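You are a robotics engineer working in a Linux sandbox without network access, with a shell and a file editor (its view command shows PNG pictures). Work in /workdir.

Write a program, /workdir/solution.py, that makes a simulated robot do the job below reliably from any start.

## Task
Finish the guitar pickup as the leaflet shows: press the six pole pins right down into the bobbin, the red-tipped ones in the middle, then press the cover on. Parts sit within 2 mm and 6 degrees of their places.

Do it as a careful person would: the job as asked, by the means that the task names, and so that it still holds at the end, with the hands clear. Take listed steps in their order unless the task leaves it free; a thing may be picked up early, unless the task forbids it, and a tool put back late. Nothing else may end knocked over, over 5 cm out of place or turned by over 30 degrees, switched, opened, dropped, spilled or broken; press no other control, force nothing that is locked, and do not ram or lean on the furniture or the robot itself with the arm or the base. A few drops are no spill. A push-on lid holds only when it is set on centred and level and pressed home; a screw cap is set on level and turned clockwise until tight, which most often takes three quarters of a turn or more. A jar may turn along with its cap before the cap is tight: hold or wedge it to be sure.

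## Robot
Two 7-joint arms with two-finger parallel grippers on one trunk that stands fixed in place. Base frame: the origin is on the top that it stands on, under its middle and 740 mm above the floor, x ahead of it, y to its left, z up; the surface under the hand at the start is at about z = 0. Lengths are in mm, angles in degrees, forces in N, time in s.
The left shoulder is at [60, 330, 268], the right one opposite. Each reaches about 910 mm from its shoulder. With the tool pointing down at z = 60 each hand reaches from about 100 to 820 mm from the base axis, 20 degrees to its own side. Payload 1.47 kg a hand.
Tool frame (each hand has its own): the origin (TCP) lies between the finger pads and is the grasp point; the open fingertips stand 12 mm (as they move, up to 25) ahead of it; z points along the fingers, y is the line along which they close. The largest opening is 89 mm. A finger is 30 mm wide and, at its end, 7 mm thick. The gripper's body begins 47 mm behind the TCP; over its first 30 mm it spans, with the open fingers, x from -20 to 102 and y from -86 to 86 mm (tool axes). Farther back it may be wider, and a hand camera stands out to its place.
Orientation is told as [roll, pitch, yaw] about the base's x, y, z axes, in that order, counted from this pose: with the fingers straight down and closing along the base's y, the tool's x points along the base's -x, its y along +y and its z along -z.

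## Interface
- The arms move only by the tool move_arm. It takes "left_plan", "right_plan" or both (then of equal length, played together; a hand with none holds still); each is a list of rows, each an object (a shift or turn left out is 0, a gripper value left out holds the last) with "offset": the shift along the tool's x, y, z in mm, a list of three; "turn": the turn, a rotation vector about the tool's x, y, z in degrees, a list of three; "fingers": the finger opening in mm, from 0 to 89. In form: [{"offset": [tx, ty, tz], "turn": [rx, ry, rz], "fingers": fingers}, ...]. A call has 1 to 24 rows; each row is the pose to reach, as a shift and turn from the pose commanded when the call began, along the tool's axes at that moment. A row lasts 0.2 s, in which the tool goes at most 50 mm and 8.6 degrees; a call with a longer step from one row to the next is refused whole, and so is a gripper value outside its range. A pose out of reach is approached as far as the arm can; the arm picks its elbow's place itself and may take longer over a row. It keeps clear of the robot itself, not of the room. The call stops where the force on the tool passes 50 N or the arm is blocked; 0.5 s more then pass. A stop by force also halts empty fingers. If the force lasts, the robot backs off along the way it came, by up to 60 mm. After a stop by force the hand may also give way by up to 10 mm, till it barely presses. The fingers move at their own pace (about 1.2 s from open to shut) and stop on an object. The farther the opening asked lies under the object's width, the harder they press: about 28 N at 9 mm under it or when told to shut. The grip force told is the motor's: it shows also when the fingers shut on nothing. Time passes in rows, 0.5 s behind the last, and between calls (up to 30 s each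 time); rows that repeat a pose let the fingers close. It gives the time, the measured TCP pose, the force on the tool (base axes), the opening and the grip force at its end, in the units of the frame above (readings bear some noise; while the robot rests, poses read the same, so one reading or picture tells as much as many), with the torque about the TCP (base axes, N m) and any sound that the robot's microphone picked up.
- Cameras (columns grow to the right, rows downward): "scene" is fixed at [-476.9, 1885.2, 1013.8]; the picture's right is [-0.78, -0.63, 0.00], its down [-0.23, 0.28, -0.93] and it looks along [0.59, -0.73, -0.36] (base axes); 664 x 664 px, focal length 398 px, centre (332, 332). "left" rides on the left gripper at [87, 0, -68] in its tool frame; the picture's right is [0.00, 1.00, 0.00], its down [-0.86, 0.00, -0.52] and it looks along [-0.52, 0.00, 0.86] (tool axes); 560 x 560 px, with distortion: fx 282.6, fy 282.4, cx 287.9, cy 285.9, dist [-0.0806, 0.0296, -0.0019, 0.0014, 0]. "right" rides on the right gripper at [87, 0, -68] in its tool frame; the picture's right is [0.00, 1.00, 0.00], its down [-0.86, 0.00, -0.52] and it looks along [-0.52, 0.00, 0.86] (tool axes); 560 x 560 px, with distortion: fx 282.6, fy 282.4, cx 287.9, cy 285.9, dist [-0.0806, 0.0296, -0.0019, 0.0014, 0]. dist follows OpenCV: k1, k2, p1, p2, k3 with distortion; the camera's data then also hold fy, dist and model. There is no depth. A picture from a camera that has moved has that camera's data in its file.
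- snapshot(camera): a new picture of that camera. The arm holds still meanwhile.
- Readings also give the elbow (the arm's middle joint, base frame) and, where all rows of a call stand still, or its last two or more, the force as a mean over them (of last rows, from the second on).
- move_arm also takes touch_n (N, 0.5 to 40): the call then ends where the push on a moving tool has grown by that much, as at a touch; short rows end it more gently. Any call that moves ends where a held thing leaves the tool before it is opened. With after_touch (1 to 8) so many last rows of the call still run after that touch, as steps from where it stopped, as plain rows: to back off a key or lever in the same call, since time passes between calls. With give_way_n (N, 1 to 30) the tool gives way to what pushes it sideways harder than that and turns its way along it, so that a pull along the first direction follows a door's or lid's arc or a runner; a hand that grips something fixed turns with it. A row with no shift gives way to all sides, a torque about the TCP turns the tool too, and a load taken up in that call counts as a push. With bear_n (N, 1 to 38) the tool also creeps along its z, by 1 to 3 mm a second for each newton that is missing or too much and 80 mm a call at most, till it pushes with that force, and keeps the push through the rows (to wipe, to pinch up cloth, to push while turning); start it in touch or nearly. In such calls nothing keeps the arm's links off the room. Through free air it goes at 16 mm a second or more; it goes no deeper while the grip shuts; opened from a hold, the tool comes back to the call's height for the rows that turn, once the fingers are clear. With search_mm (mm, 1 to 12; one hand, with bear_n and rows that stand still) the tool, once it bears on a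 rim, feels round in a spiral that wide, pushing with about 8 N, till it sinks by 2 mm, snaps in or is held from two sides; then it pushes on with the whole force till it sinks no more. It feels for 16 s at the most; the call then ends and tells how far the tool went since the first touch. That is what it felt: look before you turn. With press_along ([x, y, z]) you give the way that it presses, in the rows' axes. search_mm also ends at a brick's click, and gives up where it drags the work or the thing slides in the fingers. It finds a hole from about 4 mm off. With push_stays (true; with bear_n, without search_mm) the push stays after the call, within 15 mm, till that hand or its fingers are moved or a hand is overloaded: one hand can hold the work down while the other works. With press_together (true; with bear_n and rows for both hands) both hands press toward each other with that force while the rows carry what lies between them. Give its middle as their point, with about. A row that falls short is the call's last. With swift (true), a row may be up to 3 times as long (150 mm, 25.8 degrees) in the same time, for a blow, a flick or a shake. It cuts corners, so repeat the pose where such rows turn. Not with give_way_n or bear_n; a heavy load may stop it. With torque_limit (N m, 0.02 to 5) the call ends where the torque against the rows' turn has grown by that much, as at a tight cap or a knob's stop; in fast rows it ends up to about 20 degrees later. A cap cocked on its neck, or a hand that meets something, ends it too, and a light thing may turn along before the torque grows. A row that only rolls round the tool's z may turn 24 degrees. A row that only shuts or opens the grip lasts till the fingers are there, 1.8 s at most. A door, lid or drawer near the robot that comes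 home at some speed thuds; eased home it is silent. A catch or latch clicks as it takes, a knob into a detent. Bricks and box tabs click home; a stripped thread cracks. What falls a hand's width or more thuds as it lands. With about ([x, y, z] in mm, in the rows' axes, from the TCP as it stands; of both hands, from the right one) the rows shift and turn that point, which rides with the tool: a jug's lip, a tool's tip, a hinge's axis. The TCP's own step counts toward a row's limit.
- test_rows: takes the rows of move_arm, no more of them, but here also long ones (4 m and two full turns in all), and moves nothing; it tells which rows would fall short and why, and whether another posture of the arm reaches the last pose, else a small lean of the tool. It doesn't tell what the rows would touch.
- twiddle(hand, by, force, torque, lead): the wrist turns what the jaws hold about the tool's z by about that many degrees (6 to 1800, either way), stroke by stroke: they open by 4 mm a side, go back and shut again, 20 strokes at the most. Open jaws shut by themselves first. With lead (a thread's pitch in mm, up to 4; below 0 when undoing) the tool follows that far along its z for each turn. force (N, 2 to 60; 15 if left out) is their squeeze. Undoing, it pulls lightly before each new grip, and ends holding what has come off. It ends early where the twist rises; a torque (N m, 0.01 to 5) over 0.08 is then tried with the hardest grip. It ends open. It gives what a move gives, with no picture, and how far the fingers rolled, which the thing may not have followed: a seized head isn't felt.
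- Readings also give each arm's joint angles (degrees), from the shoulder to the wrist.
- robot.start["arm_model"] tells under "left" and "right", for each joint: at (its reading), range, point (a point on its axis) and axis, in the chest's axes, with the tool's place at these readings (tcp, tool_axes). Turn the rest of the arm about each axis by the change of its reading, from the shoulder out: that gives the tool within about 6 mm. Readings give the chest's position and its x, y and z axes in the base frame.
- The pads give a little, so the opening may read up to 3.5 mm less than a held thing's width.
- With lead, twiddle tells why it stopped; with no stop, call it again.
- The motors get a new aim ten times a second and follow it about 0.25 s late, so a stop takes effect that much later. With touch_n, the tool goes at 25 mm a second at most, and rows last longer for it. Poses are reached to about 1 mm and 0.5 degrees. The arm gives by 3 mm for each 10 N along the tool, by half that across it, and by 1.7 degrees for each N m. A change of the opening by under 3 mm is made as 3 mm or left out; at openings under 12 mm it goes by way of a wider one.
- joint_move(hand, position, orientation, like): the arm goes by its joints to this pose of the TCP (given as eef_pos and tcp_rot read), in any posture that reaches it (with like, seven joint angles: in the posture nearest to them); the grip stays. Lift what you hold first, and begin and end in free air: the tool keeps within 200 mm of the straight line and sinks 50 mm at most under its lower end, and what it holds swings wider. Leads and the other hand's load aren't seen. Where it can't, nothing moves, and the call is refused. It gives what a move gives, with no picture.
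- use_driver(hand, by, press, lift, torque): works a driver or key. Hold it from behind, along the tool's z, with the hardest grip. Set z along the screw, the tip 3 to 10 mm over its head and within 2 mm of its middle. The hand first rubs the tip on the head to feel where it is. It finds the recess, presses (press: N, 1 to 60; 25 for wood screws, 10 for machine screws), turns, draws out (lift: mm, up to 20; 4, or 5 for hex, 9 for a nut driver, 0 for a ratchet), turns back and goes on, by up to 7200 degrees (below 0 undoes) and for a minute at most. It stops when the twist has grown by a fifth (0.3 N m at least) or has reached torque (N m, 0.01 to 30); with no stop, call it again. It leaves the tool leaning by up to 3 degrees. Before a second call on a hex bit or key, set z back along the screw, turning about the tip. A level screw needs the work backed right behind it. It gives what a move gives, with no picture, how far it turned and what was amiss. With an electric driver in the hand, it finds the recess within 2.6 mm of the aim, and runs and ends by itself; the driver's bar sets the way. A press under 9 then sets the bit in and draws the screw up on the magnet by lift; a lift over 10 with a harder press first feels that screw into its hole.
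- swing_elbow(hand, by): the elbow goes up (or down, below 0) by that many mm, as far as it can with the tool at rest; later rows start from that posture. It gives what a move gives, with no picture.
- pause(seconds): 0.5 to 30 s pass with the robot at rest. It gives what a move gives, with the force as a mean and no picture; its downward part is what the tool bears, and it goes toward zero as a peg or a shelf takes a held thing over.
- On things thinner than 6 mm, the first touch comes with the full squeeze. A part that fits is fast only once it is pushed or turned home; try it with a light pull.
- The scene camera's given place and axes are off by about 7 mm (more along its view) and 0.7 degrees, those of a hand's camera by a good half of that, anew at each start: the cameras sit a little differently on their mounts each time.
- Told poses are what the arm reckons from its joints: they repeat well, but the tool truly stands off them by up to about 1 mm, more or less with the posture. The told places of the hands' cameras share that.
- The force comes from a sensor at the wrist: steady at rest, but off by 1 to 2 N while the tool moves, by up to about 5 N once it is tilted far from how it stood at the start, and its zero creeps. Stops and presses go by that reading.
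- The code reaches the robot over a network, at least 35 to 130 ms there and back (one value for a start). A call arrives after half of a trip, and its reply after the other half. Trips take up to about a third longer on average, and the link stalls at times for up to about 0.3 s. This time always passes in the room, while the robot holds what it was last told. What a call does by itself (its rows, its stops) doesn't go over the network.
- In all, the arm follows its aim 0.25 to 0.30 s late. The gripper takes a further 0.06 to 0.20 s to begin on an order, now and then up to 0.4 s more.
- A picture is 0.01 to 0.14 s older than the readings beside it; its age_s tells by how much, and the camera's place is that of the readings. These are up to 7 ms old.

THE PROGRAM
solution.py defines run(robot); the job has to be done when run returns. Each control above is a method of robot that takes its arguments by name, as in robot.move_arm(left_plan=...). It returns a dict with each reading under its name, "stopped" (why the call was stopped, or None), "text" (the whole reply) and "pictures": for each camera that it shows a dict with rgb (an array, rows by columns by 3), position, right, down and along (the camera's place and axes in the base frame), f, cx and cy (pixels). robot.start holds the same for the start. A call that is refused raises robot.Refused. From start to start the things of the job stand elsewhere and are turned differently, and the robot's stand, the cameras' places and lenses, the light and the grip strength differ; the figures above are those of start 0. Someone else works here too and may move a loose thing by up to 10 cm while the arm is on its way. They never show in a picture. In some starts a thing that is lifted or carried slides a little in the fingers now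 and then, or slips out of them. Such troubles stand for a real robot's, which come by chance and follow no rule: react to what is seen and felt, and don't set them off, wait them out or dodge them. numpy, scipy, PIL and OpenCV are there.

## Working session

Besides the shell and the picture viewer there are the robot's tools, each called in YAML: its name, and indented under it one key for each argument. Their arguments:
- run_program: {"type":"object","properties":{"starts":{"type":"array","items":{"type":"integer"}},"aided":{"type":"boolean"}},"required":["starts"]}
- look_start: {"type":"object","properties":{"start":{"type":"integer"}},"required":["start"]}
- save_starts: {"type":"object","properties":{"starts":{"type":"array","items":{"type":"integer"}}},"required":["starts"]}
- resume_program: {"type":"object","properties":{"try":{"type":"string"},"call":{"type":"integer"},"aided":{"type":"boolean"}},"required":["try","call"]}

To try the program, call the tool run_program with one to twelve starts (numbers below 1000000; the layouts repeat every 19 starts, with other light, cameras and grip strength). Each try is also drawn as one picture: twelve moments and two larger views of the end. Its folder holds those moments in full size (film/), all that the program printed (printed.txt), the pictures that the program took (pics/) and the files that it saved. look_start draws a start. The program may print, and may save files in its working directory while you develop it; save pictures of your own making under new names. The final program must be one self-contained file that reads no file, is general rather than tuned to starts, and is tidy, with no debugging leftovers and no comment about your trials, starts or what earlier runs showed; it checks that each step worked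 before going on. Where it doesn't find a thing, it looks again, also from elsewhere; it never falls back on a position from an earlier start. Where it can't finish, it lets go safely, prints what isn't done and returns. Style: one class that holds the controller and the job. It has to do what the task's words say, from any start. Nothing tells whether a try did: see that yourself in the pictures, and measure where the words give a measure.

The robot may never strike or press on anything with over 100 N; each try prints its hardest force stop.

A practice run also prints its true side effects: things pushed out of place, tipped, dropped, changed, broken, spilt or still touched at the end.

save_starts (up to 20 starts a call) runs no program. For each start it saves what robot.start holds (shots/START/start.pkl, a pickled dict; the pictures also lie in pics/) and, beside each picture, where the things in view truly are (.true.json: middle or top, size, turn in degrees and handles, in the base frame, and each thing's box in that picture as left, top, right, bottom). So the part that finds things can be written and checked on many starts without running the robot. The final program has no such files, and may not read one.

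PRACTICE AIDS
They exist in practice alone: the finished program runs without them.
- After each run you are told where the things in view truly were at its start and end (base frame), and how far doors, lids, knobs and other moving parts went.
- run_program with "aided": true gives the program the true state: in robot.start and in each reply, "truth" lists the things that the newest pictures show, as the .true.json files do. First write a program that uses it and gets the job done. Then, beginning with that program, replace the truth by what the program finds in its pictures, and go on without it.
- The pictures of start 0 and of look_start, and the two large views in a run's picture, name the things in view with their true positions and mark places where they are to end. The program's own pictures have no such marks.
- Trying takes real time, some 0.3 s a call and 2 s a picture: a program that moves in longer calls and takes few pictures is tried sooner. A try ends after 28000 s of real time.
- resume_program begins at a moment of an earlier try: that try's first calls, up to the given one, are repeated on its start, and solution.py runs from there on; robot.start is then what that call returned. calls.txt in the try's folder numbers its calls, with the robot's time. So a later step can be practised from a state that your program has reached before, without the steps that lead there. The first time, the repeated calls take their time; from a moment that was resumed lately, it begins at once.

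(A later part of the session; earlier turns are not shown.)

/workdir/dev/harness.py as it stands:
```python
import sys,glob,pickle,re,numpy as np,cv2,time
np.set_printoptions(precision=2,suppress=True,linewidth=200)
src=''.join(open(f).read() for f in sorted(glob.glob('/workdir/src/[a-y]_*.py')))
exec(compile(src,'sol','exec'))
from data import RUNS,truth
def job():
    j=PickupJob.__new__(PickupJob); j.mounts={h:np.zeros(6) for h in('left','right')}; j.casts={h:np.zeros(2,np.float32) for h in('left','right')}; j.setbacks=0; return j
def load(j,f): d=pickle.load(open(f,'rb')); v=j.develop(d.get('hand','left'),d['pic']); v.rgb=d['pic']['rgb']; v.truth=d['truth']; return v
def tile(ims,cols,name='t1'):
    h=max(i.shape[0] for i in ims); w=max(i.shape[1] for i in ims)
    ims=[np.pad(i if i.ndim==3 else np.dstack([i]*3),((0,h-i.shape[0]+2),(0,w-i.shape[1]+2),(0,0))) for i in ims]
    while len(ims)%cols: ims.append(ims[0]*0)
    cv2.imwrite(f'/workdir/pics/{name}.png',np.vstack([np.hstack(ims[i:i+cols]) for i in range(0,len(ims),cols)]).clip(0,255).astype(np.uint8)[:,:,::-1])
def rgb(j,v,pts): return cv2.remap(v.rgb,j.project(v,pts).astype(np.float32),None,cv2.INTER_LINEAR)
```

View /workdir/pics/t1.png

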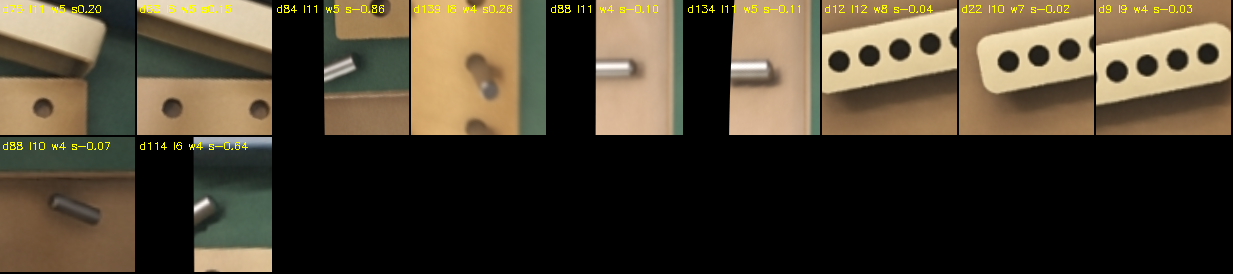

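```bash
cd /workdir; wc -l src/*.py; cat src/a_head.py src/b_geo.py src/c_see.py
```

```text
   66 src/a_head.py
   35 src/b_geo.py
  109 src/c_see.py
  257 src/d_find.py
  236 src/e_arm.py
  195 src/f_look.py
  135 src/g_grasp.py
  310 src/h_job.py
   74 src/z_debug.py
 1417 total
"""Finish a guitar pickup: press six pole pins into the bobbin, then press the cover on.

Lengths are in mm, angles in degrees and forces in N, all in the robot's base frame.
A step that doesn't work raises RuntimeError; the job then looks at the scene anew.
"""
from contextlib import suppress
from itertools import chain, product
from types import SimpleNamespace as Thing

import cv2
import numpy as np
from scipy.ndimage import binary_fill_holes
from scipy.optimize import least_squares
from scipy.spatial.transform import Rotation

UP = np.array([0.0, 0.0, 1.0])
DOWN = np.diag([-1.0, 1.0, -1.0])           # tool axes with the fingers straight down
HANDS = ("left", "right")
FEET = {"left": (60, 330), "right": (60, -330), "mast": (0, 0)}
FINGER_ROW = 310                            # the fingers hide the picture from this row on
SAFE = 110.0                                # height of the fingertips on the way between places
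LEAN = 68.0                                 # tilt of the hand that takes a lying pin by its end
LEAN_YAW = 80.0                             # where it leans to: left, over the bare table
PARK = np.array([24.0, -51, -43, 132, -32, 90, -127])    # joints of an idle arm: out of the other's way
TIP = 24.3                                  # fingertips ahead of the TCP, jaws nearly shut

BOARD = np.array([380.0, 170.0, 10.0])      # length, width and height of the parts
BLOCK = np.array([130.0, 70.0, 22.0])
BOBBIN = np.array([84.0, 22.0, 15.0])
HOLDER = np.array([70.0, 64.0, 8.0])
COVER = np.array([72.0, 20.0, 14.0])
COVER_HOME = 48.5                           # height of its top when it is pressed on
LEAFLET_WIDTH, LEAFLET_LEAN = 420.0, 59.0
PIN_WIDTH = 6.0
PIN_LENGTH = {"plain": 17.0, "red": 19.0}
BEVELS = (0.88, 0.33)                       # of a pin's lower and upper end
HOLDER_DEPTH = 5.0                          # of the holes that the pins stand in
HOLES = 10.4 * (np.arange(6) - 2.5)         # along the bobbin and the cover
ORDER = [(2, "red"), (3, "red"), (1, "plain"), (4, "plain"), (0, "plain"), (5, "plain")]
GREEN = np.array([-0.27, -0.06])            # tints (red over green, blue over both) in white light
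STEEL = np.array([0.03, -0.06])


class PickupJob:
    """Controller of both arms and the job itself."""

    def __init__(self, robot):
        self.robot, self.now = robot, robot.start
        self.model = robot.start["arm_model"]
        self.chest = np.array(robot.start["chest position"])
        self.mounts = {hand: np.zeros(6) for hand in HANDS}
        self.first_views = {hand: (self.develop(hand, robot.start["pictures"][hand]), *self.pose(hand))
                            for hand in HANDS}
        self.casts = {hand: np.zeros(2, np.float32) for hand in HANDS}
        self.calibrated, self.parked = set(), set()
        self.board = self.holder = self.block = self.cover = self.leaflet = None
        self.shapes = {}
        self.loose = []                         # pins seen lying or standing about
        self.tried = []                         # places where a pin couldn't be had
        self.shoved = np.zeros(3)               # how far the block has been slid
        self.held = self.last_place = None      # the part in hand; where it was last put
        self.aim = np.zeros(3)                  # how far from where they are seen the holes are felt
        self.filled, self.covered = [False] * len(HOLES), False
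        self.to_do, self.cover_home = list(ORDER), False
        self.setbacks, self.chance = 0, np.random.default_rng(0)

    # ------------------------------------------------------------------ geometry

    @staticmethod
    def turn(vector):
        return cv2.Rodrigues(np.radians(np.asarray(vector, float)))[0]

    @staticmethod
    def angles(rot):
        return Rotation.from_matrix(rot).as_rotvec(degrees=True)

    @staticmethod
    def heading(vector):
        return np.degrees(np.arctan2(vector[1], vector[0]))

    @staticmethod
    def apart(one, other):
        """The level distance between places."""
        return np.linalg.norm(np.subtract(one[..., :2], other[..., :2]), axis=-1)

    def attitude(self, yaw, tilt=0.0):
        """Tool axes; a positive tilt raises the camera's side of the hand."""
        return self.turn(UP * yaw) @ DOWN @ self.turn([0, tilt, 0])

    def box(self, place, top, yaw, size, padding=0.0, **more):
        """An upright box, given by the middle of its top face."""
        return Thing(top=np.array([place[0], place[1], top]), yaw=yaw, axes=self.turn(UP * yaw),
                     size=np.array(size, float), padding=padding, **more)

    @staticmethod
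    def outside(box, points, flat=False):
        """Distance of points from a box (flat: from its outline), below zero inside it."""
        beyond = np.abs((points - box.top) @ box.axes + UP * box.size[2] / 2) - box.size / 2
        beyond = beyond[..., :2] if flat else beyond
        return np.linalg.norm(np.maximum(beyond, 0), axis=-1) + np.minimum(beyond.max(-1), 0) - box.padding

    # ------------------------------------------------------------------ pictures

    def develop(self, hand, picture):
        """A picture as log brightness and two tints, with its camera's data."""
        red, green, blue = np.log(picture["rgb"].astype(np.float32) + 4).transpose(2, 0, 1)
        left, _, right = np.linalg.svd(np.array([picture[k] for k in ("right", "down", "along")]).T)
        return Thing(hand=hand, position=np.array(picture["position"]), axes=left @ right,
                     image=np.dstack([(red + green + blue) / 3, red - green, blue - (red + green) / 2]),
                     focal=np.array([picture["f"], picture["fy"]]), dist=picture["dist"],
                     centre=np.array([picture["cx"], picture["cy"]]))

    def camera(self, view):
        """Place and axes of a view's camera, corrected for how it sits on its mount."""
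        mount = self.mounts[view.hand]
        return view.position + view.axes @ mount[:3], view.axes @ self.turn(mount[3:])

    def eye(self, hand):
        """Where a hand's camera sits, in the tool frame."""
        view, position, rot = self.first_views[hand]
        return (self.camera(view)[0] - position) @ rot

    def project(self, view, points):
        position, axes = self.camera(view)
        ray = (points - position) @ axes
        x, y = np.moveaxis(np.clip(ray[..., :2] / np.maximum(ray[..., 2:], 1), -1.5, 1.5), -1, 0)
        k1, k2, p1, p2 = view.dist[:4]
        r2 = x * x + y * y
        gain = 1 + k1 * r2 + k2 * r2 * r2 + 2 * p1 * y + 2 * p2 * x
        return np.stack([x * gain + p2 * r2, y * gain + p1 * r2], -1) * view.focal + view.centre

    def sample(self, view, points):
        """Brightness, redness, blueness and visibility at a 2-D array of points in space."""
        pixels = self.project(view, points).astype(np.float32)
        values = cv2.remap(view.image, pixels, None, cv2.INTER_LINEAR, borderMode=cv2.BORDER_REPLICATE)
        seen = ((pixels > 1) & (pixels < [view.image.shape[1] - 2, FINGER_ROW])).all(-1)
        cast = self.casts[view.hand]
        return Thing(light=values[..., 0], red=values[..., 1] - cast[0], blue=values[..., 2] - cast[1],
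                     seen=seen, points=points)

    def plan(self, view, centre, axes, size, step):
        """The picture redrawn to scale on the plane through centre along the first two axes."""
        u, v = np.meshgrid(*(np.arange(-round(s / 2 / step), round(s / 2 / step) + 1) * step for s in size))
        sheet = self.sample(view, centre + u[..., None] * axes[:, 0] + v[..., None] * axes[:, 1])
        sheet.step = step
        return sheet

    @staticmethod
    def morph(mask, operation, pixels):
        disc = cv2.getStructuringElement(cv2.MORPH_ELLIPSE, (pixels, pixels))
        return cv2.morphologyEx(mask.astype(np.uint8), operation, disc).astype(bool)

    @staticmethod
    def patches(mask, least):
        """The connected parts of a mask with at least so many pixels, the largest first."""
        _, labels, stats, _ = cv2.connectedComponentsWithStats(mask.astype(np.uint8), connectivity=4)
        areas = stats[1:, cv2.CC_STAT_AREA]
        return [labels == i + 1 for i in np.argsort(-areas) if areas[i] >= least]

    def enclose(self, points, height):
        """The smallest box round some level points, with its first axis along the longer side."""
        place, (length, width), yaw = cv2.minAreaRect(points[:, :2].astype(np.float32))
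        if length < width:
            length, width, yaw = width, length, yaw + 90
        return self.box(place, points[0, 2], yaw, [length, width, height])

    def fit_edges(self, view, box, tint, inset=0.25):
        """Move a box until its top edges lie where tint(sample) falls most steeply; None if they don't."""
        for reach in (7.0, 2.5):
            half = box.size[:2] / 2 - inset
            spots, normals = [], []
            for axis, sign in product((0, 1), (-1, 1)):
                normal, side = sign * np.eye(3)[axis], np.eye(3)[1 - axis]
                for along in np.linspace(-0.8, 0.8, 14) * half[1 - axis]:
                    spots.append(box.axes @ (normal * half[axis] + side * along))
                    normals.append(box.axes @ normal)
            spots, normals = np.array(spots), np.array(normals)
            steps = np.arange(-reach - 3, reach + 3.1, 0.25)
            strip = self.sample(view, box.top + spots[:, None] + normals[:, None] * steps[:, None])
            fall = -np.gradient(cv2.GaussianBlur(tint(strip), (13, 1), 2), axis=1)
            peak = np.where(np.abs(steps) <= reach, fall, -np.inf).argmax(1)
            weight = np.maximum(fall, 0) * (np.abs(steps - steps[peak, None]) <= 2)
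            good = strip.seen.all(1) & (weight.sum(1) > 0.06)
            if good.reshape(4, -1).sum(1).min() < 4:
                return None
            found = (weight @ steps)[good] / weight[good].sum(1)
            model = np.c_[normals[:, :2], np.radians(np.cross(spots, normals)[:, 2]), (spots * normals).sum(1) / 50][good]
            fit = least_squares(lambda x: model @ x - found, np.zeros(4), loss="cauchy", f_scale=reach / 8)
            box = self.box(box.top[:2] + fit.x[:2], box.top[2], box.yaw + fit.x[2], box.size)
        box.scale = 1 + fit.x[3] / 50
        return box if np.median(np.abs(fit.fun)) < 0.8 else None

    def find_holes(self, view, top, axes, reach):
        """The best row of six dark holes near top on a plane: its score and the holes' places."""
        step = 0.25
        sheet = self.plan(view, top, axes, (64 + 2 * reach, 12 + 2 * reach), step)
        light = np.exp(sheet.light)
        u, v = np.meshgrid(np.arange(-124, 125) * step, np.arange(-20, 21) * step)
        row = np.clip(np.hypot(np.abs(u[..., None] - HOLES).min(-1), v) - 2.8, 0, 1).astype(np.float32)
        _, score, _, corner = cv2.minMaxLoc(cv2.matchTemplate(light, row, cv2.TM_CCOEFF_NORMED))
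        single = cv2.matchTemplate(light, row[:, :41], cv2.TM_CCOEFF_NORMED)
        holes = []
        for along in HOLES:
            left, above = (max(0, round(c) - 8) for c in (corner[0] + (along - HOLES[0]) / step, corner[1]))
            window = single[above:above + 17, left:left + 17]
            weight = np.maximum(window - window.max() + 0.05, 0)
            places = sheet.points[above + 20:, left + 20:][:window.shape[0], :window.shape[1]]
            holes.append(np.tensordot(weight, places, 2) / weight.sum())
        return score * sheet.seen.all(), np.array(holes)
```

```bash
cd /workdir; cat src/d_find.py; cat dev/c39.py; cat dev/data2.py
```

```text
    # ------------------------------------------------------------------ finding things

    @staticmethod
    def steeliness(sheet):
        """A tint that is the same on the green mat and on wood, but higher on steel and red."""
        return 0.56 * sheet.red + 0.83 * sheet.blue

    @staticmethod
    def stand_out(values, allowed, blur, pixels):
        """How far each allowed pixel rises over surroundings that are so many pixels wide and high."""
        values = cv2.GaussianBlur(values, (0, 0), blur)
        oval = cv2.getStructuringElement(cv2.MORPH_ELLIPSE, pixels)
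        floor = cv2.dilate(cv2.erode(np.where(allowed, values, np.float32(9)), oval), oval)
        return np.where(allowed, values - floor, 0)

    def table_plan(self, view, height, step):
        """What a view shows of the level plane at that height."""
        position, _ = self.camera(view)
        span = min(2.0 * (position[2] - height), 800)
        return self.plan(view, np.array([*position[:2], height]), np.eye(3), (span, span), step)

    def in_sight(self, view, sheet):
        """Where a plan shows the table or what lies on it, not the robot's feet or the leaflet."""
        free = sheet.seen.copy()
        for foot in FEET.values():
            free &= np.linalg.norm(sheet.points[..., :2] - foot, axis=-1) > 110
        if self.leaflet:
            eye, ends = ((p - self.leaflet.top) @ self.leaflet.axes for p in (self.camera(view)[0], sheet.points))
            share = (eye[2] - 8) / np.maximum(eye[2] - ends[..., 2], 1e-6)
            free &= (share > 1) | (np.abs(eye[0] + (ends[..., 0] - eye[0]) * share) > self.leaflet.size[0] / 2)
        return free

    def find_board(self, view):
        sheet = self.table_plan(view, BOARD[2], 1.0)
        green = self.morph(sheet.seen & (sheet.red < -0.13) & (sheet.blue < 0.07), cv2.MORPH_OPEN, 9)
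        parts = self.patches(green, 1500)
        if not parts:
            return None
        green = np.any(parts, axis=0)
        self.casts[view.hand] += 0.7 * (np.median([sheet.red[green], sheet.blue[green]], axis=1) - GREEN)
        rough = self.enclose(sheet.points[green], BOARD[2])
        if np.abs(rough.size - BOARD).max() > 25:
            return None
        rough = self.box(rough.top, BOARD[2], rough.yaw % 180, BOARD)
        return self.fit_edges(view, rough, lambda strip: -strip.red, inset=2.0)

    def find_block(self, view):
        """The blue block under the bobbin, to a few mm."""
        sheet = self.table_plan(view, BOARD[2] + BLOCK[2], 1.0)
        blue = cv2.GaussianBlur(self.steeliness(sheet), (0, 0), 1.2) > -0.1
        blue &= (sheet.red < 0.08) & self.in_sight(view, sheet)
        parts = self.patches(self.morph(blue, cv2.MORPH_OPEN, 15), 3000)
        found = [self.enclose(sheet.points[part], BLOCK[2]) for part in parts]
        found = [box for box in found if (np.abs(box.size - BLOCK - [6, 6, 0]) < 16).all()]
        if not found:
            return None
        best = min(found, key=lambda box: self.outside(self.board, box.top, flat=True))
        return self.box(best.top, best.top[2], best.yaw, BLOCK)

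    def find_leaflet(self, view):
        """The leaflet as a slab that leans back from its foot, with its third axis out of its face."""
        sheet = self.table_plan(view, 0.0, 2.0)
        beyond = sheet.seen & (self.outside(self.board, sheet.points) > 4) & (sheet.points[..., 0] > self.board.top[0])
        beyond &= ~self.covered_by(view, sheet, self.block, 5)
        pale = np.where(beyond, np.clip(self.steeliness(sheet), -0.25, -0.1), 0).astype(np.float32)
        pale -= beyond * pale[beyond].mean()
        best = (100.0, None)
        for yaw in range(-130, -49, 2):
            axes = self.turn(UP * yaw) @ self.turn([LEAFLET_LEAN, 0, 0])
            rim = np.zeros((281, 281), np.float32)
            for grow, value in ((14, -1), (0, 1), (-14, 0)):
                corners = np.array([(-1, 0), (1, 0), (1.08, 1), (-1.08, 1)]) * [LEAFLET_WIDTH / 2 + grow, 50]
                corners = (corners - [[0, grow], [0, grow], [0, 0], [0, 0]]) @ self.turn(UP * yaw)[:2, :2].T
                cv2.fillConvexPoly(rim, (corners / 2 + 140).round().astype(np.int32), value)
            _, score, _, (column, row) = cv2.minMaxLoc(cv2.filter2D(pale, -1, rim, borderType=cv2.BORDER_CONSTANT))
            if score > best[0]:
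                best = (score, Thing(top=sheet.points[row, column] + 160 * axes[:, 1], axes=axes, padding=0.0,
                                     size=np.array([LEAFLET_WIDTH + 28, 340, 150])))
        return best[1]

    def find_cover(self, view):
        """The outline of the cream cover, to a few mm; upside down it shows only a bright rim."""
        sheet = self.table_plan(view, BOARD[2] + COVER[2] / 2, 1.0)
        off_colour = cv2.GaussianBlur(np.hypot(sheet.red - 0.04, 0.4 * (sheet.blue + 0.2)), (0, 0), 1)
        cream = cv2.GaussianBlur(sheet.light, (0, 0), 0.7) - 4 * np.minimum(off_colour, 0.25)
        free, best = self.in_sight(view, sheet) & (off_colour < 0.2), (0.35, None)
        for level in np.arange(cream.max(), np.median(cream[sheet.seen]), -0.06):
            for part in self.patches(self.morph(binary_fill_holes(free & (cream > level)), cv2.MORPH_OPEN, 7), 700):
                box = self.enclose(sheet.points[part], COVER[2])
                if 65 < box.size[0] < 94 and 10 < box.size[1] < 36 and part.sum() > 0.8 * box.size[:2].prod():
                    rim, around = (part ^ self.morph(part, way, 5) for way in (cv2.MORPH_ERODE, cv2.MORPH_DILATE))
                    contrast = cream[rim].mean() - cream[around].mean()
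                    if contrast > best[0] and sheet.seen[around].all() and np.median(off_colour[rim]) < 0.125:
                        best = (contrast, box)
        return best[1]

    def lift_to(self, view, points, height):
        """Slide points along their lines of sight to another height."""
        eye = self.camera(view)[0]
        return eye + (points - eye) * (eye[2] - height) / (eye[2] - points[..., 2:])

    def covered_by(self, view, sheet, box, margin):
        """Where a plan shows a box, grown by a margin."""
        corners = box.top + (np.array(list(product((-0.5, 0.5), (-0.5, 0.5), (-1, 0))))
                             * (box.size + [2 * margin, 2 * margin, 0])) @ box.axes.T
        origin = sheet.points[0, 0]
        pixels = (self.lift_to(view, corners, origin[2]) - origin)[:, :2] / sheet.step
        hull = cv2.convexHull(pixels.round().astype(np.int32))
        return cv2.fillConvexPoly(np.zeros(sheet.seen.shape, np.uint8), hull, 1) > 0

    def clear_of_parts(self, view, sheet):
        """Where a plan shows neither the bobbin nor the cover, nor anything off the table."""
        flange = self.box(self.block.top, self.block.top[2] + 3, self.block.yaw, [*BOBBIN[:2], 3])
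        coil = self.box(self.block.top, self.block.top[2] + PIN_LENGTH["red"], self.block.yaw, [66, 15, 19])
        parts = [self.covered_by(view, sheet, box, 1.2) for box in (flange, coil, self.cover) if box]
        return self.in_sight(view, sheet) & ~np.any(parts, axis=0)

    def find_pins(self, view):
        """All loose pins that a view shows, as boxes with their kind and how they lie."""
        step = 0.5
        sheet = self.table_plan(view, BOARD[2] + PIN_WIDTH / 2, step)
        free = self.clear_of_parts(view, sheet) & ~self.covered_by(view, sheet, self.block, 1.0)
        rise = self.stand_out(self.steeliness(sheet), free, 0.7 / step, (25, 25))
        pins = []
        for part in self.patches(self.morph(rise > 0.075, cv2.MORPH_OPEN, 5), 50):
            core = self.morph(part, cv2.MORPH_DILATE, 5) & (rise > 0.55 * np.percentile(rise[part], 70))
            pins.append(self.read_pin(view, sheet, self.patches(core, 1)[0]))
        pins = list(filter(None, pins))
        for pin in filter(None, self.pins_at_block(view)):
            if all(other.standing or self.apart(pin.top, other.top) > 4 for other in pins):
                pins = [pin, *(other for other in pins if self.apart(pin.top, other.top) > 6)]
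        return pins

    def matches(self, sheet, values, shapes, least):
        """Masks of the places where values from 0 to 1 fill one of some flat boxes but not its rim."""
        scores = []
        for shape in shapes:
            beyond = self.outside(shape, sheet.points[:41, :41] - sheet.points[20, 20], flat=True)
            inner, rim = np.clip(0.5 - beyond / sheet.step, 0, 1), (beyond > 0) & (beyond < 2.5)
            kernel = inner / inner.sum() - 0.5 * rim / rim.sum()
            scores.append(cv2.filter2D(values.astype(np.float32), -1, kernel, borderType=cv2.BORDER_CONSTANT))
        best, choice = np.max(scores, 0), np.argmax(scores, 0)
        while best.max() > least:
            spot = np.unravel_index(best.argmax(), best.shape)
            beyond = self.outside(shapes[choice[spot]], sheet.points - sheet.points[spot], flat=True)
            self.dbg = (best.max(), sheet.points[spot])
            best[beyond < 2.5] = 0
            yield beyond < 0

    def pins_at_block(self, view):
        """Pins that lie on the block or in its shade, in a close view: grey bars, thicker than the leads."""
        eye = self.camera(view)[0]
        if self.outside(self.block, eye, flat=True) > 30 or eye[2] > 245:
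            return []
        sheet = self.plan(view, self.block.top - UP * 8, np.eye(3), (180, 180), 0.7)
        cool = sheet.blue - sheet.red + 0.1
        yellow = np.minimum(-2 * sheet.blue - 0.8 * sheet.red - 0.2, 0.9 - 2 * sheet.red)
        colour = np.maximum(cv2.GaussianBlur(np.dstack([cool, yellow]), (0, 0), 1).max(2), 0)
        free = self.clear_of_parts(view, sheet) & ~self.covered_by(view, sheet, self.holder, 0)
        fade = self.stand_out(-colour, free, 0.3, (19, 19))
        grey = np.clip(3 * fade / np.maximum(fade + colour, 0.25) - 1.3, 0, 1)
        bars = [self.box([0, 0], 0, yaw, [17.5, PIN_WIDTH, 0]) for yaw in range(0, 180, 5)]
        parts = list(self.matches(sheet, grey, bars, 0.58 - 0.01 * self.setbacks))
        grey *= ~self.morph(np.any([*parts, ~free], axis=0), cv2.MORPH_DILATE, 5)
        self.discs = [self.dbg for part in self.matches(sheet, grey, [self.box([0, 0], 0, 0, [0, 0, 0], padding=3.3)], 0.4)]
        return [self.read_pin(view, sheet, part) for part in parts]

    def read_pin(self, view, sheet, part):
        """The pin that a patch of a plan shows, or None where it isn't one."""
        points, tints = sheet.points[part], np.c_[sheet.red[part], sheet.blue[part]]
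        capped = tints @ [1, 0.45] > 0.19
        kind = "red" if capped.sum() * sheet.step ** 2 > 3.5 else "plain"
        middle = points.mean(0)
        along, across = np.linalg.svd(points - middle, full_matrices=False)[2][:2]
        ends = np.percentile((points - middle) @ along, [1, 99])
        length, width = np.ptp(ends) + 0.5, np.std((points - middle) @ across) * 12 ** 0.5
        if not 2.8 < width < 9 or length > 27:
            return None
        if length < 12:
            shade = np.median(sheet.light[self.morph(part, cv2.MORPH_DILATE, 25)]) - np.median(sheet.light[part])
            empty_hole = kind == "plain" and shade > 0.27
            return None if empty_hole else self.standing_pin(view, middle, kind)
        if capped.all() or np.abs(np.median(tints[~capped], axis=0) - STEEL).max() > 0.19:
            return None
        if kind == "red" and (points[capped].mean(0) - middle) @ along < 0:
            along, ends = -along, -ends
        middle = self.come_to_rest(view, middle + np.outer(ends.mean() + np.array([-3, 3]), along), PIN_WIDTH / 2)
        return self.box(middle, middle[2] + PIN_WIDTH / 2, self.heading(along),
                        [PIN_LENGTH[kind], PIN_WIDTH, PIN_WIDTH], kind=kind, standing=False, pointed=kind == "red")

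    def standing_pin(self, view, spot, kind):
        """The pin whose top a round spot is: in the holder, or on its end."""
        top = self.lift_to(view, spot, self.holder.top[2] - HOLDER_DEPTH + PIN_LENGTH[kind])
        if not self.in_holder(top):
            top = self.come_to_rest(view, spot, PIN_LENGTH[kind])
        return self.box(top, top[2], self.holder.yaw, [PIN_WIDTH, PIN_WIDTH, PIN_LENGTH[kind]],
                        kind=kind, standing=True)

    def bluntness(self, view, end, outward):
        """Above zero if a close view shows a pin's blunt upper end, below if its tapered lower end."""
        step, arc = 0.1, np.radians(np.linspace(-60, 60, 25))
        sheet = self.plan(view, end + UP * 2, np.c_[np.cross(UP, outward), UP], (14, 15), step)
        edges = np.abs(np.gradient(cv2.GaussianBlur(np.exp(sheet.light / 2), (0, 0), 2, sigmaY=1), axis=0))

        def strength(radius, rise):
            kernel = np.zeros((45, 61), np.float32)
            rows, columns = (np.array([rise + radius * np.cos(arc), 3 + radius * np.sin(arc)]) / step).round()
            kernel[rows.astype(int), columns.astype(int)] = 1
            return cv2.matchTemplate(edges, kernel, cv2.TM_CCORR)

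        tapered, blunt = (np.minimum(strength(3 - bevel, 0), strength(3, 1.1 * bevel)).max() for bevel in BEVELS)
        return np.log(blunt / tapered)

    def hole_light(self, view, index):
        """How much brighter than the bobbin one of its holes is."""
        sheet = self.plan(view, self.hole(index) + UP * 2, self.block.axes, (6, 14), 0.5)
        light = np.exp(sheet.light + np.maximum(sheet.red, 0) / 2)
        return np.log(light[10:19, 2:11].mean() / np.median(np.r_[light[:3], light[-3:]]))

    def stray_on_bobbin(self, view):
        """Whether something bright lies on the black bobbin beside its holes."""
        sheet = self.plan(view, self.bobbin().top + UP * 4, self.block.axes, (64, 16), 0.5)
        bare = np.all([self.apart(sheet.points, self.hole(index)) > 4.4 for index, _ in ORDER], axis=0)
        return bool(self.patches(self.stand_out(sheet.light, bare, 1.0, (41, 3)) > 0.25, 50))

    def cover_is_on(self, view):
        """Whether the cream cover hides the black bobbin all along both sides of its holes."""
        sheet = self.plan(view, self.bobbin().top + UP * 4, self.block.axes, (56, 60), 1.0)
        cream = sheet.light > np.median(sheet.light[np.r_[:8, -8:0]])
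        return min(cream[rows].any(0).mean() for rows in (slice(23, 27), slice(34, 38))) > 0.9

    def come_to_rest(self, view, points, height):
        """Where the middle of some points on a part lies, which are so high over what the part rests on."""
        levels = [box.top[2] for box in self.stands()
                  if self.outside(box, self.lift_to(view, points, box.top[2] + height), flat=True).min() < 0]
        return self.lift_to(view, np.atleast_2d(points).mean(0), max(levels, default=0.0) + height)

    def holder_holes(self):
        return self.holder.top + np.array(list(product((-24, 0, 24), (-16, 16), [0]))) @ self.holder.axes.T

    def in_holder(self, place):
        return self.apart(self.holder_holes(), place).min() < 4

    def bobbin(self):
        return self.box(self.block.top, self.block.top[2] + BOBBIN[2], self.block.yaw, BOBBIN)

    def hole(self, index):
        return self.bobbin().top + HOLES[index] * self.block.axes[:, 0]

    def stands(self):
        """The things that others may rest on."""
        return [self.board, self.holder, self.block, self.bobbin()]

    def floor(self, place):
        """The height of what a thing at this place rests on."""
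        return max((box.top[2] for box in self.stands() if self.outside(box, place, flat=True) < 1), default=0.0)

from data2 import *
from multiprocessing import Pool
cv2.setNumThreads(1)
def one(p):
    j,v=world(p); j.discs=[]; j.pins_at_block(v)
    return [(s,p,c) for s,c in j.discs]
L=sorted(sum(Pool(2).map(one,pickle.load(open('c30.pkl','rb')),4),[]),key=lambda l:-l[0])
print(np.array([l[0] for l in L[:40]])); ims=[]
for s,p,c in L[:18]:
    j,v=world(p); im=np.ascontiguousarray(rgb(j,v,j.plan(v,c,np.eye(3),(44,44),0.33).points)); cv2.putText(im,'%.2f'%s,(2,12),0,0.4,(255,255,0),1); ims.append(im)
tile(ims,9)
for n in (50,61,64,65):
    j,v=world('/workdir/runs/036_start133/p%03d.pkl'%n); j.outside_=j.outside; j.block=j.box(j.camera(v)[0]+[0,-150,0],32,0,[400,400,22]); j.block.top[:2]=[255,20]; j.camera_=j.camera
    sheet=j.plan(v,np.array([255,70,27.]),np.eye(3),(60,60),0.7)
    cool = sheet.blue - sheet.red + 0.1
    yellow = np.minimum(-2 * sheet.blue - 0.8 * sheet.red - 0.2, 0.9 - 2 * sheet.red)
    colour = np.maximum(cv2.GaussianBlur(np.dstack([cool, yellow]), (0, 0), 1).max(2), 0)
    fade = j.stand_out(-colour, sheet.seen, 0.3, (19, 19)); grey = np.clip(3 * fade / np.maximum(fade + colour, 0.25) - 1.3, 0, 1)
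    print([j.dbg for part in j.matches(sheet, grey, [j.box([0, 0], 0, 0, [0, 0, 0], padding=3.3)], 0.3)])
from harness import *
def world(p):
    d=pickle.load(open(p,'rb')); j=job(); j.__dict__.update(d['world'])
    for b in (j.board,j.holder,j.leaflet,j.cover,j.block):
        if b: b.padding=0
    v=load(j,p); return j,v
```

```bash
cd /workdir; cat src/e_arm.py src/f_look.py
```

```text
    # ------------------------------------------------------------------ the arms' reach and room

    def linkage(self, hand, joints):
        """Tool place, tool axes, joint axes and joint places for these joint angles."""
        model = self.model[hand]
        rot, shift, axes, points = np.eye(3), self.chest, [], []
        for axis, point, by in zip(np.array(model["axis"]), np.array(model["point"]), joints - model["at"]):
            axes.append(rot @ axis)
            points.append(rot @ point + shift)
            step = self.turn(axis * by)
            shift, rot = shift + rot @ (point - step @ point), rot @ step
        return rot @ model["tcp"] + shift, rot @ np.array(model["tool_axes"]).T, np.array(axes), np.array(points)

    def strain(self, hand, joints):
        """How awkward a posture is, the slope of that, and its least room to a joint limit."""
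        low, high = np.array(self.model[hand]["range"]).T
        excess = np.maximum(0, joints - high + 22) - np.maximum(0, low + 22 - joints)
        weight = np.array([0, 0, 1 / 60, 0, 1 / 200, 0, 0]) ** 2
        return (excess @ excess / 64 + weight @ joints ** 2, excess / 64 + weight * joints,
                min((joints - low).min(), (high - joints).min()))

    def solve(self, hand, position, rot, joints):
        """Inverse kinematics that spends the spare joint on keeping off the limits."""
        for count in range(50):
            reached, axes_now, axes, points = self.linkage(hand, joints)
            miss = np.r_[(position - reached) / 300, np.radians(self.angles(rot @ axes_now.T))]
            jacobian = np.vstack([np.cross(axes, reached - points).T / 300, axes.T])
            step = np.degrees(jacobian.T @ np.linalg.solve(jacobian @ jacobian.T + 1e-4 * np.eye(6), miss))
            if count < 40:
                spare = np.linalg.svd(jacobian)[2][-1]
                near, far = (self.strain(hand, q)[1] @ spare for q in (joints, joints + spare))
                step -= 0.7 * spare * np.clip(near / max(far - near, 3e-4), -8, 8)
            joints = joints + step * min(1, 20 / max(np.abs(step).max(), 1e-9))
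            if np.abs(step).max() < 0.1:
                break
        strain, _, room = self.strain(hand, joints)
        return strain if room > 4 and np.linalg.norm(miss) < 0.004 else np.inf, joints

    def posture(self, hand, position, rot):
        """The strain (infinite if out of reach) and joint angles of an easy posture for a pose."""
        side = 1 if hand == "left" else -1
        bearing = -side * self.heading(position - 247 * rot[:, 2] - self.chest - self.model[hand]["point"][0])
        roll = (bearing + side * (self.heading(rot[:, 1]) - 90)) % 360 - 180
        best = (np.inf, None)
        for swing in (0, -50, 50):
            start = np.array([bearing - swing, 0, swing, 130, 0, 50, roll])
            best = min(best, self.solve(hand, position, rot, start), key=lambda found: found[0])
            if best[0] < 2:
                break
        return best

    def trouble(self, hand, position, rot):
        """The strain of coming down to a pose from above; close to its own body, the robot is asked."""
        places = (position, self.raised(position, rot))
        strain = max(self.posture(hand, place, rot)[0] for place in places)
        if strain < np.inf and self.room(position, rot, 30, self.columns()) < 55:
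            here, axes = self.pose(hand)
            for place in places:
                row = {"offset": ((place - here) @ axes).tolist(), "turn": self.angles(axes.T @ rot).tolist()}
                if "no clear posture" in self.robot.test_rows(**{hand + "_plan": [row]})["text"]:
                    return np.inf
        return strain

    @staticmethod
    def fingertip(opening):
        """How far the fingertips stand ahead of the TCP; they swing back as the jaws open."""
        return TIP - 63 + np.sqrt(63 ** 2 - max(opening / 2 - 7.5, 0) ** 2)

    def hand_shape(self, opening):
        """Points on the surface of the hand, in the tool frame."""
        key = round(opening)
        if key not in self.shapes:
            tip, pad = self.fingertip(key), key / 2
            fingers = [((-15, pad, tip - 32), (15, pad + 7.2, tip), 3),
                       ((-8.5, pad + 7.2, tip - 32), (8.5, pad + 13.5, tip - 7.5), 4),
                       ((-15, pad, -47), (15, pad + 28, tip - 32), 10)]
            body = [((-20, 0, -77), (102, 86, -47), 20), ((-35, 0, -110), (115, 45, -77), 25),
                    ((-55, 0, -290), (50, 50, -90), 25)]
            half = []
            for low, high, step in fingers + body:
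                grid = np.array(list(product(*(np.linspace(a, b, int((b - a) / step) + 2) for a, b in zip(low, high)))))
                half.append(grid[((grid == low) | (grid == high)).any(1)])
            self.shapes[key] = np.vstack([np.vstack(half), np.vstack(half) * [1, -1, 1]])
        return self.shapes[key]

    def room(self, position, rot, opening, boxes):
        """The least distance between the hand and some boxes."""
        points = position + self.hand_shape(opening) @ rot.T
        return min((self.outside(box, points).min() for box in boxes if box), default=np.inf)

    def columns(self):
        return [self.box(foot, 350, 0, [0, 0, 350], padding=56) for foot in FEET.values()]

    def hindrances(self):
        """The tall things that the hands keep away from."""
        return [self.leaflet, *self.columns()]

    def obstacles(self, floor):
        """All that rises over a floor; beside the holder, every hole of it counts as taken."""
        rack = [self.box(hole, hole[2] - HOLDER_DEPTH + PIN_LENGTH["red"], self.holder.yaw, [6.5, 6.5, 14])
                for hole in self.holder_holes() if floor < hole[2] - 1]
        boxes = [*self.stands(), *rack, *self.loose, self.cover, *self.hindrances()]
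        return [box for box in boxes if box and box.top[2] > floor + 1]

    # ------------------------------------------------------------------ moving

    def pose(self, hand):
        rot = Rotation.from_euler("xyz", self.now[hand + "_tcp_rot"], degrees=True).as_matrix()
        return np.array(self.now[hand + "_eef_pos"]), rot @ DOWN

    def opening(self, hand):
        return self.now[hand + "_opening"]

    def check_hold(self):
        if self.held and abs(self.opening(self.held.hand) - self.held.width) > 3:
            name, self.held = self.held.name, None
            raise RuntimeError(f"the {name} left the fingers")

    def send(self, hand, rows, **options):
        """Run some rows; whether they were stopped early."""
        self.now = self.robot.move_arm(**{hand + "_plan": rows}, **options)
        if self.held and "held thing left" in (self.now["stopped"] or ""):
            self.now = self.robot.pause(seconds=0.6)
        self.check_hold()
        return bool(self.now["stopped"])

    def go(self, hand, position, rot=None, step=35.0, **options):
        """Move the tool along a straight line; whether it was stopped on the way."""
        while True:
            here, axes = self.pose(hand)
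            shift = (position - here) @ axes
            twist = np.zeros(3) if rot is None else self.angles(axes.T @ rot)
            count = int(max(np.linalg.norm(shift) / step, np.linalg.norm(twist) / 7)) + 1
            rows = [{"offset": (shift * (i + 1) / count).tolist(), "turn": (twist * (i + 1) / count).tolist()}
                    for i in range(min(count, 23))]
            stopped = self.send(hand, rows + rows[-1:], **options)
            if stopped or count <= 23:
                return stopped
            if np.linalg.norm(self.pose(hand)[0] - here) < step and np.linalg.norm(twist) < 7:
                raise RuntimeError("the arm doesn't get there")

    def grip(self, hand, opening):
        if abs(self.opening(hand) - opening) > 1.2:
            self.send(hand, [{"fingers": float(opening)}])

    def bear(self, hand, force, rows, **options):
        """Push straight down with a force, giving way to the sides."""
        down = (-UP @ self.pose(hand)[1]).tolist()
        self.send(hand, [{}] * rows, bear_n=force, press_along=down, **(options or {"give_way_n": 1}))

    def lowest(self, position, rot):
        return (position + self.hand_shape(14) @ rot.T)[:, 2].min()

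    def raised(self, position, rot, height=SAFE):
        return position + UP * max(0.0, height - self.lowest(position, rot))

    def lift(self, hand):
        here, rot = self.pose(hand)
        if self.lowest(here, rot) < SAFE - 5:
            self.go(hand, self.raised(here, rot), step=20)

    def swing(self, hand, position, rot, joints):
        orientation = Rotation.from_matrix(rot @ DOWN).as_euler("xyz", degrees=True).tolist()
        for _ in range(2):
            self.now = self.robot.joint_move(hand=hand, position=position.tolist(), orientation=orientation,
                                             like=joints.tolist())
            self.check_hold()
            if np.linalg.norm(self.pose(hand)[0] - position) < 6:
                return
            if "held thing left" not in (self.now["stopped"] or ""):
                break
        raise RuntimeError("the arm was stopped on its way")

    def way_is_free(self, hand, start, end):
        """Whether the hand stays high, near the straight line and off the leaflet between two postures."""
        shares = np.linspace(0, 1, 10 + int(np.abs(end - start).max() / 8))
        poses = [self.linkage(hand, start + (end - start) * share)[:2] for share in shares]
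        first, last = poses[0][0], poses[-1][0]
        line, least = np.linspace(first, last, 30), min(80, self.lowest(*poses[-1]) - 2)
        return all(self.lowest(place, rot) > least and place[2] > min(first[2], last[2]) - 45
                   and np.linalg.norm(line - place, axis=1).min() < 180
                   and self.room(place, rot, 30, [self.leaflet]) > 8 for place, rot in poses[1:-1])

    def routes(self, hand, position, rot):
        """Lists of poses that lead to a pose: straight, then over stops ever higher and nearer the arm's foot."""
        yield [(position, rot)]
        foot = np.array(FEET[hand])
        for reach, height in ((460, 190), (370, 300), (310, 380)):
            stops = []
            for place, axes in (self.pose(hand), (position, rot)):
                out = place[:2] - foot
                stops.append((np.r_[foot + out * min(1, reach / np.linalg.norm(out)), max(place[2], height)],
                              self.attitude(self.heading(axes[:, 1]) - 90)))
            for chosen in (stops[:1], stops[1:], stops):
                yield [*chosen, (position, rot)]

    def cross(self, hand, position, rot, like=None):
        """Go by the joints to a pose in free air, along the first route that is free; whether there was one."""
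        self.lift(hand)
        for route in self.routes(hand, position, rot):
            strains, postures = zip(*(self.posture(hand, *pose) for pose in route))
            postures = postures if like is None else (*postures[:-1], like)
            legs = zip((np.array(self.now[hand + "_joint angles"]), *postures), postures)
            if max(strains) < np.inf and all(self.way_is_free(hand, *leg) for leg in legs):
                with suppress(self.robot.Refused):
                    for pose, joints in zip(route, postures):
                        self.swing(hand, *pose, joints)
                    return True
        return False

    def reach(self, hand, position, rot):
        """Park the other arm and go to a pose in free air; whether there was a way."""
        for other in set(HANDS) - self.parked - {hand}:
            if not self.cross(other, *self.linkage(other, PARK)[:2], PARK):
                raise RuntimeError(f"the {other} arm can't be parked")
            self.parked.add(other)
        self.parked.discard(hand)
        return self.cross(hand, position, rot)

    def come_above(self, hand, position, rot):
        if not self.reach(hand, self.raised(position, rot), rot):
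            raise RuntimeError("the arm finds no way to where it is needed")

    def descend(self, hand, position, rot, gap):
        """Come down to a pose that is gap under where the hand stops, feeling for surprises."""
        hover = position + UP * gap
        self.go(hand, self.raised(hover, rot, 78), rot)
        if self.go(hand, hover, rot, step=5, touch_n=6):
            raise RuntimeError("something is in the way of the hand")

    def feel(self, hand, position, force=2.0):
        """Creep to a place; how far over it the hand touched something (None if it didn't)."""
        if self.go(hand, position, step=1.2, touch_n=force):
            return self.pose(hand)[0][2] - position[2]
        return None

    # ------------------------------------------------------------------ looking

    def look(self, hand, place, height, yaws=(), tilt=8.0):
        """A picture with the camera at a height over a place; None if the hand can't get there."""
        side = 1 if hand == "left" else -1
        for yaw in [*yaws, *(side * np.array([0, 30, 60, -30, 90, 180, 135, -60, -90]))]:
            rot = self.attitude(yaw, tilt)
            position = np.array([place[0], place[1], height]) - rot @ self.eye(hand)
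            if self.room(position, rot, 30, [self.leaflet]) > 15 and self.posture(hand, position, rot)[0] < 5:
                if self.reach(hand, position, rot):
                    return self.picture(hand)
        return None

    def picture(self, hand):
        return self.develop(hand, self.robot.snapshot(camera=hand)["pictures"][hand])

    def peering_pose(self, end, outward):
        """The pose in which the left camera looks at the end of a lying pin from a few cm."""
        rot = self.attitude(self.heading(-outward), -35)
        position = end + (0.9 * outward + UP) * 32 - rot @ self.eye("left")
        under = (position + self.hand_shape(89) @ rot.T)[:, 2].min() - end[2] + PIN_WIDTH / 2
        return position + (0.9 * outward + UP) * max(0.0, 7 - under), rot

    def tell_ends(self, pin):
        """Look at both ends of a lying plain pin, if there is room, and point its box to the upper one."""
        ways = (pin.axes[:, 0], -pin.axes[:, 0])
        ends = [pin.top - UP * PIN_WIDTH / 2 + way * pin.size[0] / 2 for way in ways]
        poses = [self.peering_pose(end, way) for end, way in zip(ends, ways)]
        boxes = self.obstacles(pin.top[2] - PIN_WIDTH)
        if any(self.room(*pose, 89, boxes) < 5 or self.trouble("left", *pose) > 8 for pose in poses):
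            return pin
        scores = []
        for (position, rot), end, way in zip(poses, ends, ways):
            self.come_above("left", position, rot)
            self.grip("left", 89)
            self.descend("left", position, rot, 0)
            scores.append(self.bluntness(self.picture("left"), end, way))
        if abs(scores[0] - scores[1]) < 0.4:
            return pin
        return self.box(pin.top, pin.top[2], pin.yaw + 180 * np.argmax(scores), pin.size,
                        kind=pin.kind, standing=False, pointed=True)

    def overviews(self):
        """Pictures of the whole table, from one place after another."""
        for place in ((240, -90), (240, -260), (260, 90), (330, -100), (170, -60)):
            view = self.look("left", place, 380)
            if view:
                yield view

    def survey(self):
        """Find the board, the block, the leaflet and the cover."""
        for view in self.overviews():
            board = self.find_board(view)
            self.board = board or self.board
            block = board and self.find_block(view)
            if block:
                break
        else:
            raise RuntimeError("the board and the bobbin are not to be seen")
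        self.keep_block(block)
        ahead = self.look("left", (200, self.board.top[1]), 380, tilt=-14)
        self.leaflet = self.find_leaflet(ahead or view) or self.leaflet
        self.calibrate("left")
        self.board = self.find_board(view) or self.board
        ends = [self.box(self.board.top + sign * self.board.axes @ [130, 10, 0], BOARD[2] + HOLDER[2],
                         self.board.yaw, HOLDER) for sign in (1, -1)]
        self.holder = max(ends, key=lambda end: np.median(self.plan(view, end.top, end.axes, (50, 50), 2).red))
        self.note_cover(view)
        self.loose = []
        if self.setbacks and self.to_do:
            self.note_pins(self.look("left", (340, 380), 270, [LEAN_YAW]))

    def note_pins(self, view):
        """The pins in a view; they replace those remembered at their places and right under the camera."""
        if not view:
            return []
        pins = self.find_pins(view)
        self.loose = pins + [old for old in self.loose if self.apart(old.top, self.camera(view)[0]) > 50
                             and all(self.apart(old.top, pin.top) > 12 for pin in pins)]
        return pins

    def note_cover(self, view):
        cover = self.find_cover(view)
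        self.cover = cover and self.box(cover.top, BOARD[2] + COVER[1], cover.yaw, [*cover.size[:2], 30])

    def keep_block(self, block):
        """Take a new pose of the block, keeping its ends named as they were."""
        old = self.block.yaw if self.block else 0.0
        self.block = self.box(block.top, block.top[2], old + (block.yaw - old + 90) % 180 - 90, BLOCK)

    def calibrate(self, hand):
        """Find how a hand's camera sits on its mount, from views of the block all round."""
        if hand in self.calibrated:
            return
        shots = [(0, 220, 8), (45, 310, 3), (90, 260, 6), (180, 230, 12), (225, 290, 8), (270, 260, 11)]
        views = [self.look(hand, self.block.top, height, [yaw, yaw + 30, yaw - 30], tilt) for yaw, height, tilt in shots]
        corners = np.array(list(product((-0.5, 0.5), (-0.5, 0.5), [0]))) * BLOCK
        guess = np.r_[np.zeros(6), self.block.top[:2], self.block.yaw]

        def misfit(x):
            self.mounts[hand] = x[:6]
            points = np.array([*x[6:8], self.block.top[2]]) + corners @ self.turn(UP * x[8]).T
            errors = [(self.project(view, points) - pixels).ravel() / 0.4 for view, pixels in seen]
            return np.concatenate([*errors, x[:3] / 3.5, x[3:6] / 0.35])

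        self.mounts[hand] = np.zeros(6)
        for _ in range(2):
            seen = []
            for view in filter(None, views):
                block = self.find_block(view)
                block = block and self.fit_edges(view, block, self.steeliness)
                if block:
                    self.keep_block(block)
                    seen.append((view, self.project(view, block.top + block.scale * corners @ self.block.axes.T)))
            fit = least_squares(misfit, guess)
            self.mounts[hand] = fit.x[:6]
        if len(seen) < 4 or np.sqrt(np.mean(fit.fun ** 2)) > 1.8:
            self.mounts[hand] = np.zeros(6)
            raise RuntimeError("the views of the block don't agree")
        self.calibrated.add(hand)

    def measure_block(self, yaws=()):
        """Measure the block from straight above; the picture that it was measured in."""
        for _ in range(4):
            view = self.look("left", self.block.top, 232, yaws)
            block = view and self.find_block(view)
            if not block:
                block = next(filter(None, map(self.find_block, self.overviews())), None)
            elif np.linalg.norm((block.top - self.camera(view)[0])[:2]) < 20:
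                block = self.fit_edges(view, block, self.steeliness)
                if block:
                    self.keep_block(block)
                    self.covered = self.cover_is_on(view)
                    self.filled = [self.hole_light(view, index) > -0.15 for index in range(len(HOLES))]
                    return view
            if block:
                self.keep_block(block)
        raise RuntimeError("the block can't be measured")

    def tries_at(self, place):
        return sum(self.apart(place, other) < 5 for other in self.tried)

    def hand_for(self, place):
        """The left hand if it reaches a place with ease, else the better one; the other one after a failure."""
        point = np.array([place[0], place[1], 30])
        strains = {hand: min(self.posture(hand, point, self.attitude(yaw))[0] for yaw in (60, 240)) for hand in HANDS}
        hand, other = sorted(HANDS, key=lambda one: -1 if one == "left" and strains[one] < 3 else strains[one])
        if self.tries_at(place) % 2 and place[1] < 230 and strains[other] < 8:
            hand = other
        self.calibrate(hand)
        return hand

    def free_spots(self):
        """Places on the bare table, left of the board, to lay parts down and take them anew; the best first."""
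        poses = [(UP * 30, self.attitude(LEAN_YAW, tilt)) for tilt in (0, LEAN)]

        def crowding(spot):
            room = min(self.room(spot + above, rot, 89, [self.leaflet]) for above, rot in poses)
            arm = np.linspace(spot, spot - 250 * poses[1][1][:, 2], 12)
            litter = sum(max(0, 70 - self.apart(pin.top, spot)) + max(0, 70 - self.apart(pin.top, arm).min())
                         for pin in self.loose)
            return max(0, 125 - self.outside(self.board, spot)) + max(0, 20 - room) + litter
        spots = [np.array([x, y, 0.0]) for y in (340, 380, 420, 290, 240) for x in (345, 320)]
        return sorted((spot for spot in spots if self.outside(self.board, spot) > 35), key=crowding)

    def sightings(self, kind):
        """Rough places of pins of that kind, from one look after another."""
        places = [(self.holder.top, 270), (self.free_spots()[0], 270), (self.block.top, 232),
                  *((pin.top, 270) for pin in self.loose if pin.kind == kind),
                  *((self.board.top + [x, y, 0], 300) for y in (120, -80, -260, 300, 480) for x in (70, -70))]
        if self.last_place is not None:
            yield self.last_place
            places.insert(0, (self.last_place, 270))
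        for place, height in places:
            view = self.look("left", place + min(12 * self.setbacks, 40) * self.chance.uniform(-1, 1, 3), height)
            if view and self.apart(place, self.holder.top) < 60:
                self.holder = self.fit_edges(view, self.holder, lambda strip: strip.red) or self.holder
            pins = [pin for pin in self.note_pins(view) if pin.kind == kind]
            yield from (pin.top for pin in sorted(pins, key=lambda pin: not pin.standing))

    def locate_pin(self, kind):
        """A pin of that kind seen from close by, and the hand for it; the hard ones are left till last."""
        for top in self.sightings(kind):
            if self.tries_at(top) > 1:
                continue
            hand = self.hand_for(top)
            pins = self.note_pins(self.look(hand, top, top[2] + 170, [LEAN_YAW] if top[1] > 230 else []))
            pin = min(pins, key=lambda one: np.linalg.norm(one.top - top), default=None)
            if pin and pin.kind == kind and self.apart(pin.top, top) < 25:
                self.last_place, self.loose = pin.top, [other for other in self.loose if other is not pin]
                self.tried.append(pin.top)
                return pin, hand
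        self.tried = []
        raise RuntimeError(f"no {kind} pin is to be had")
```

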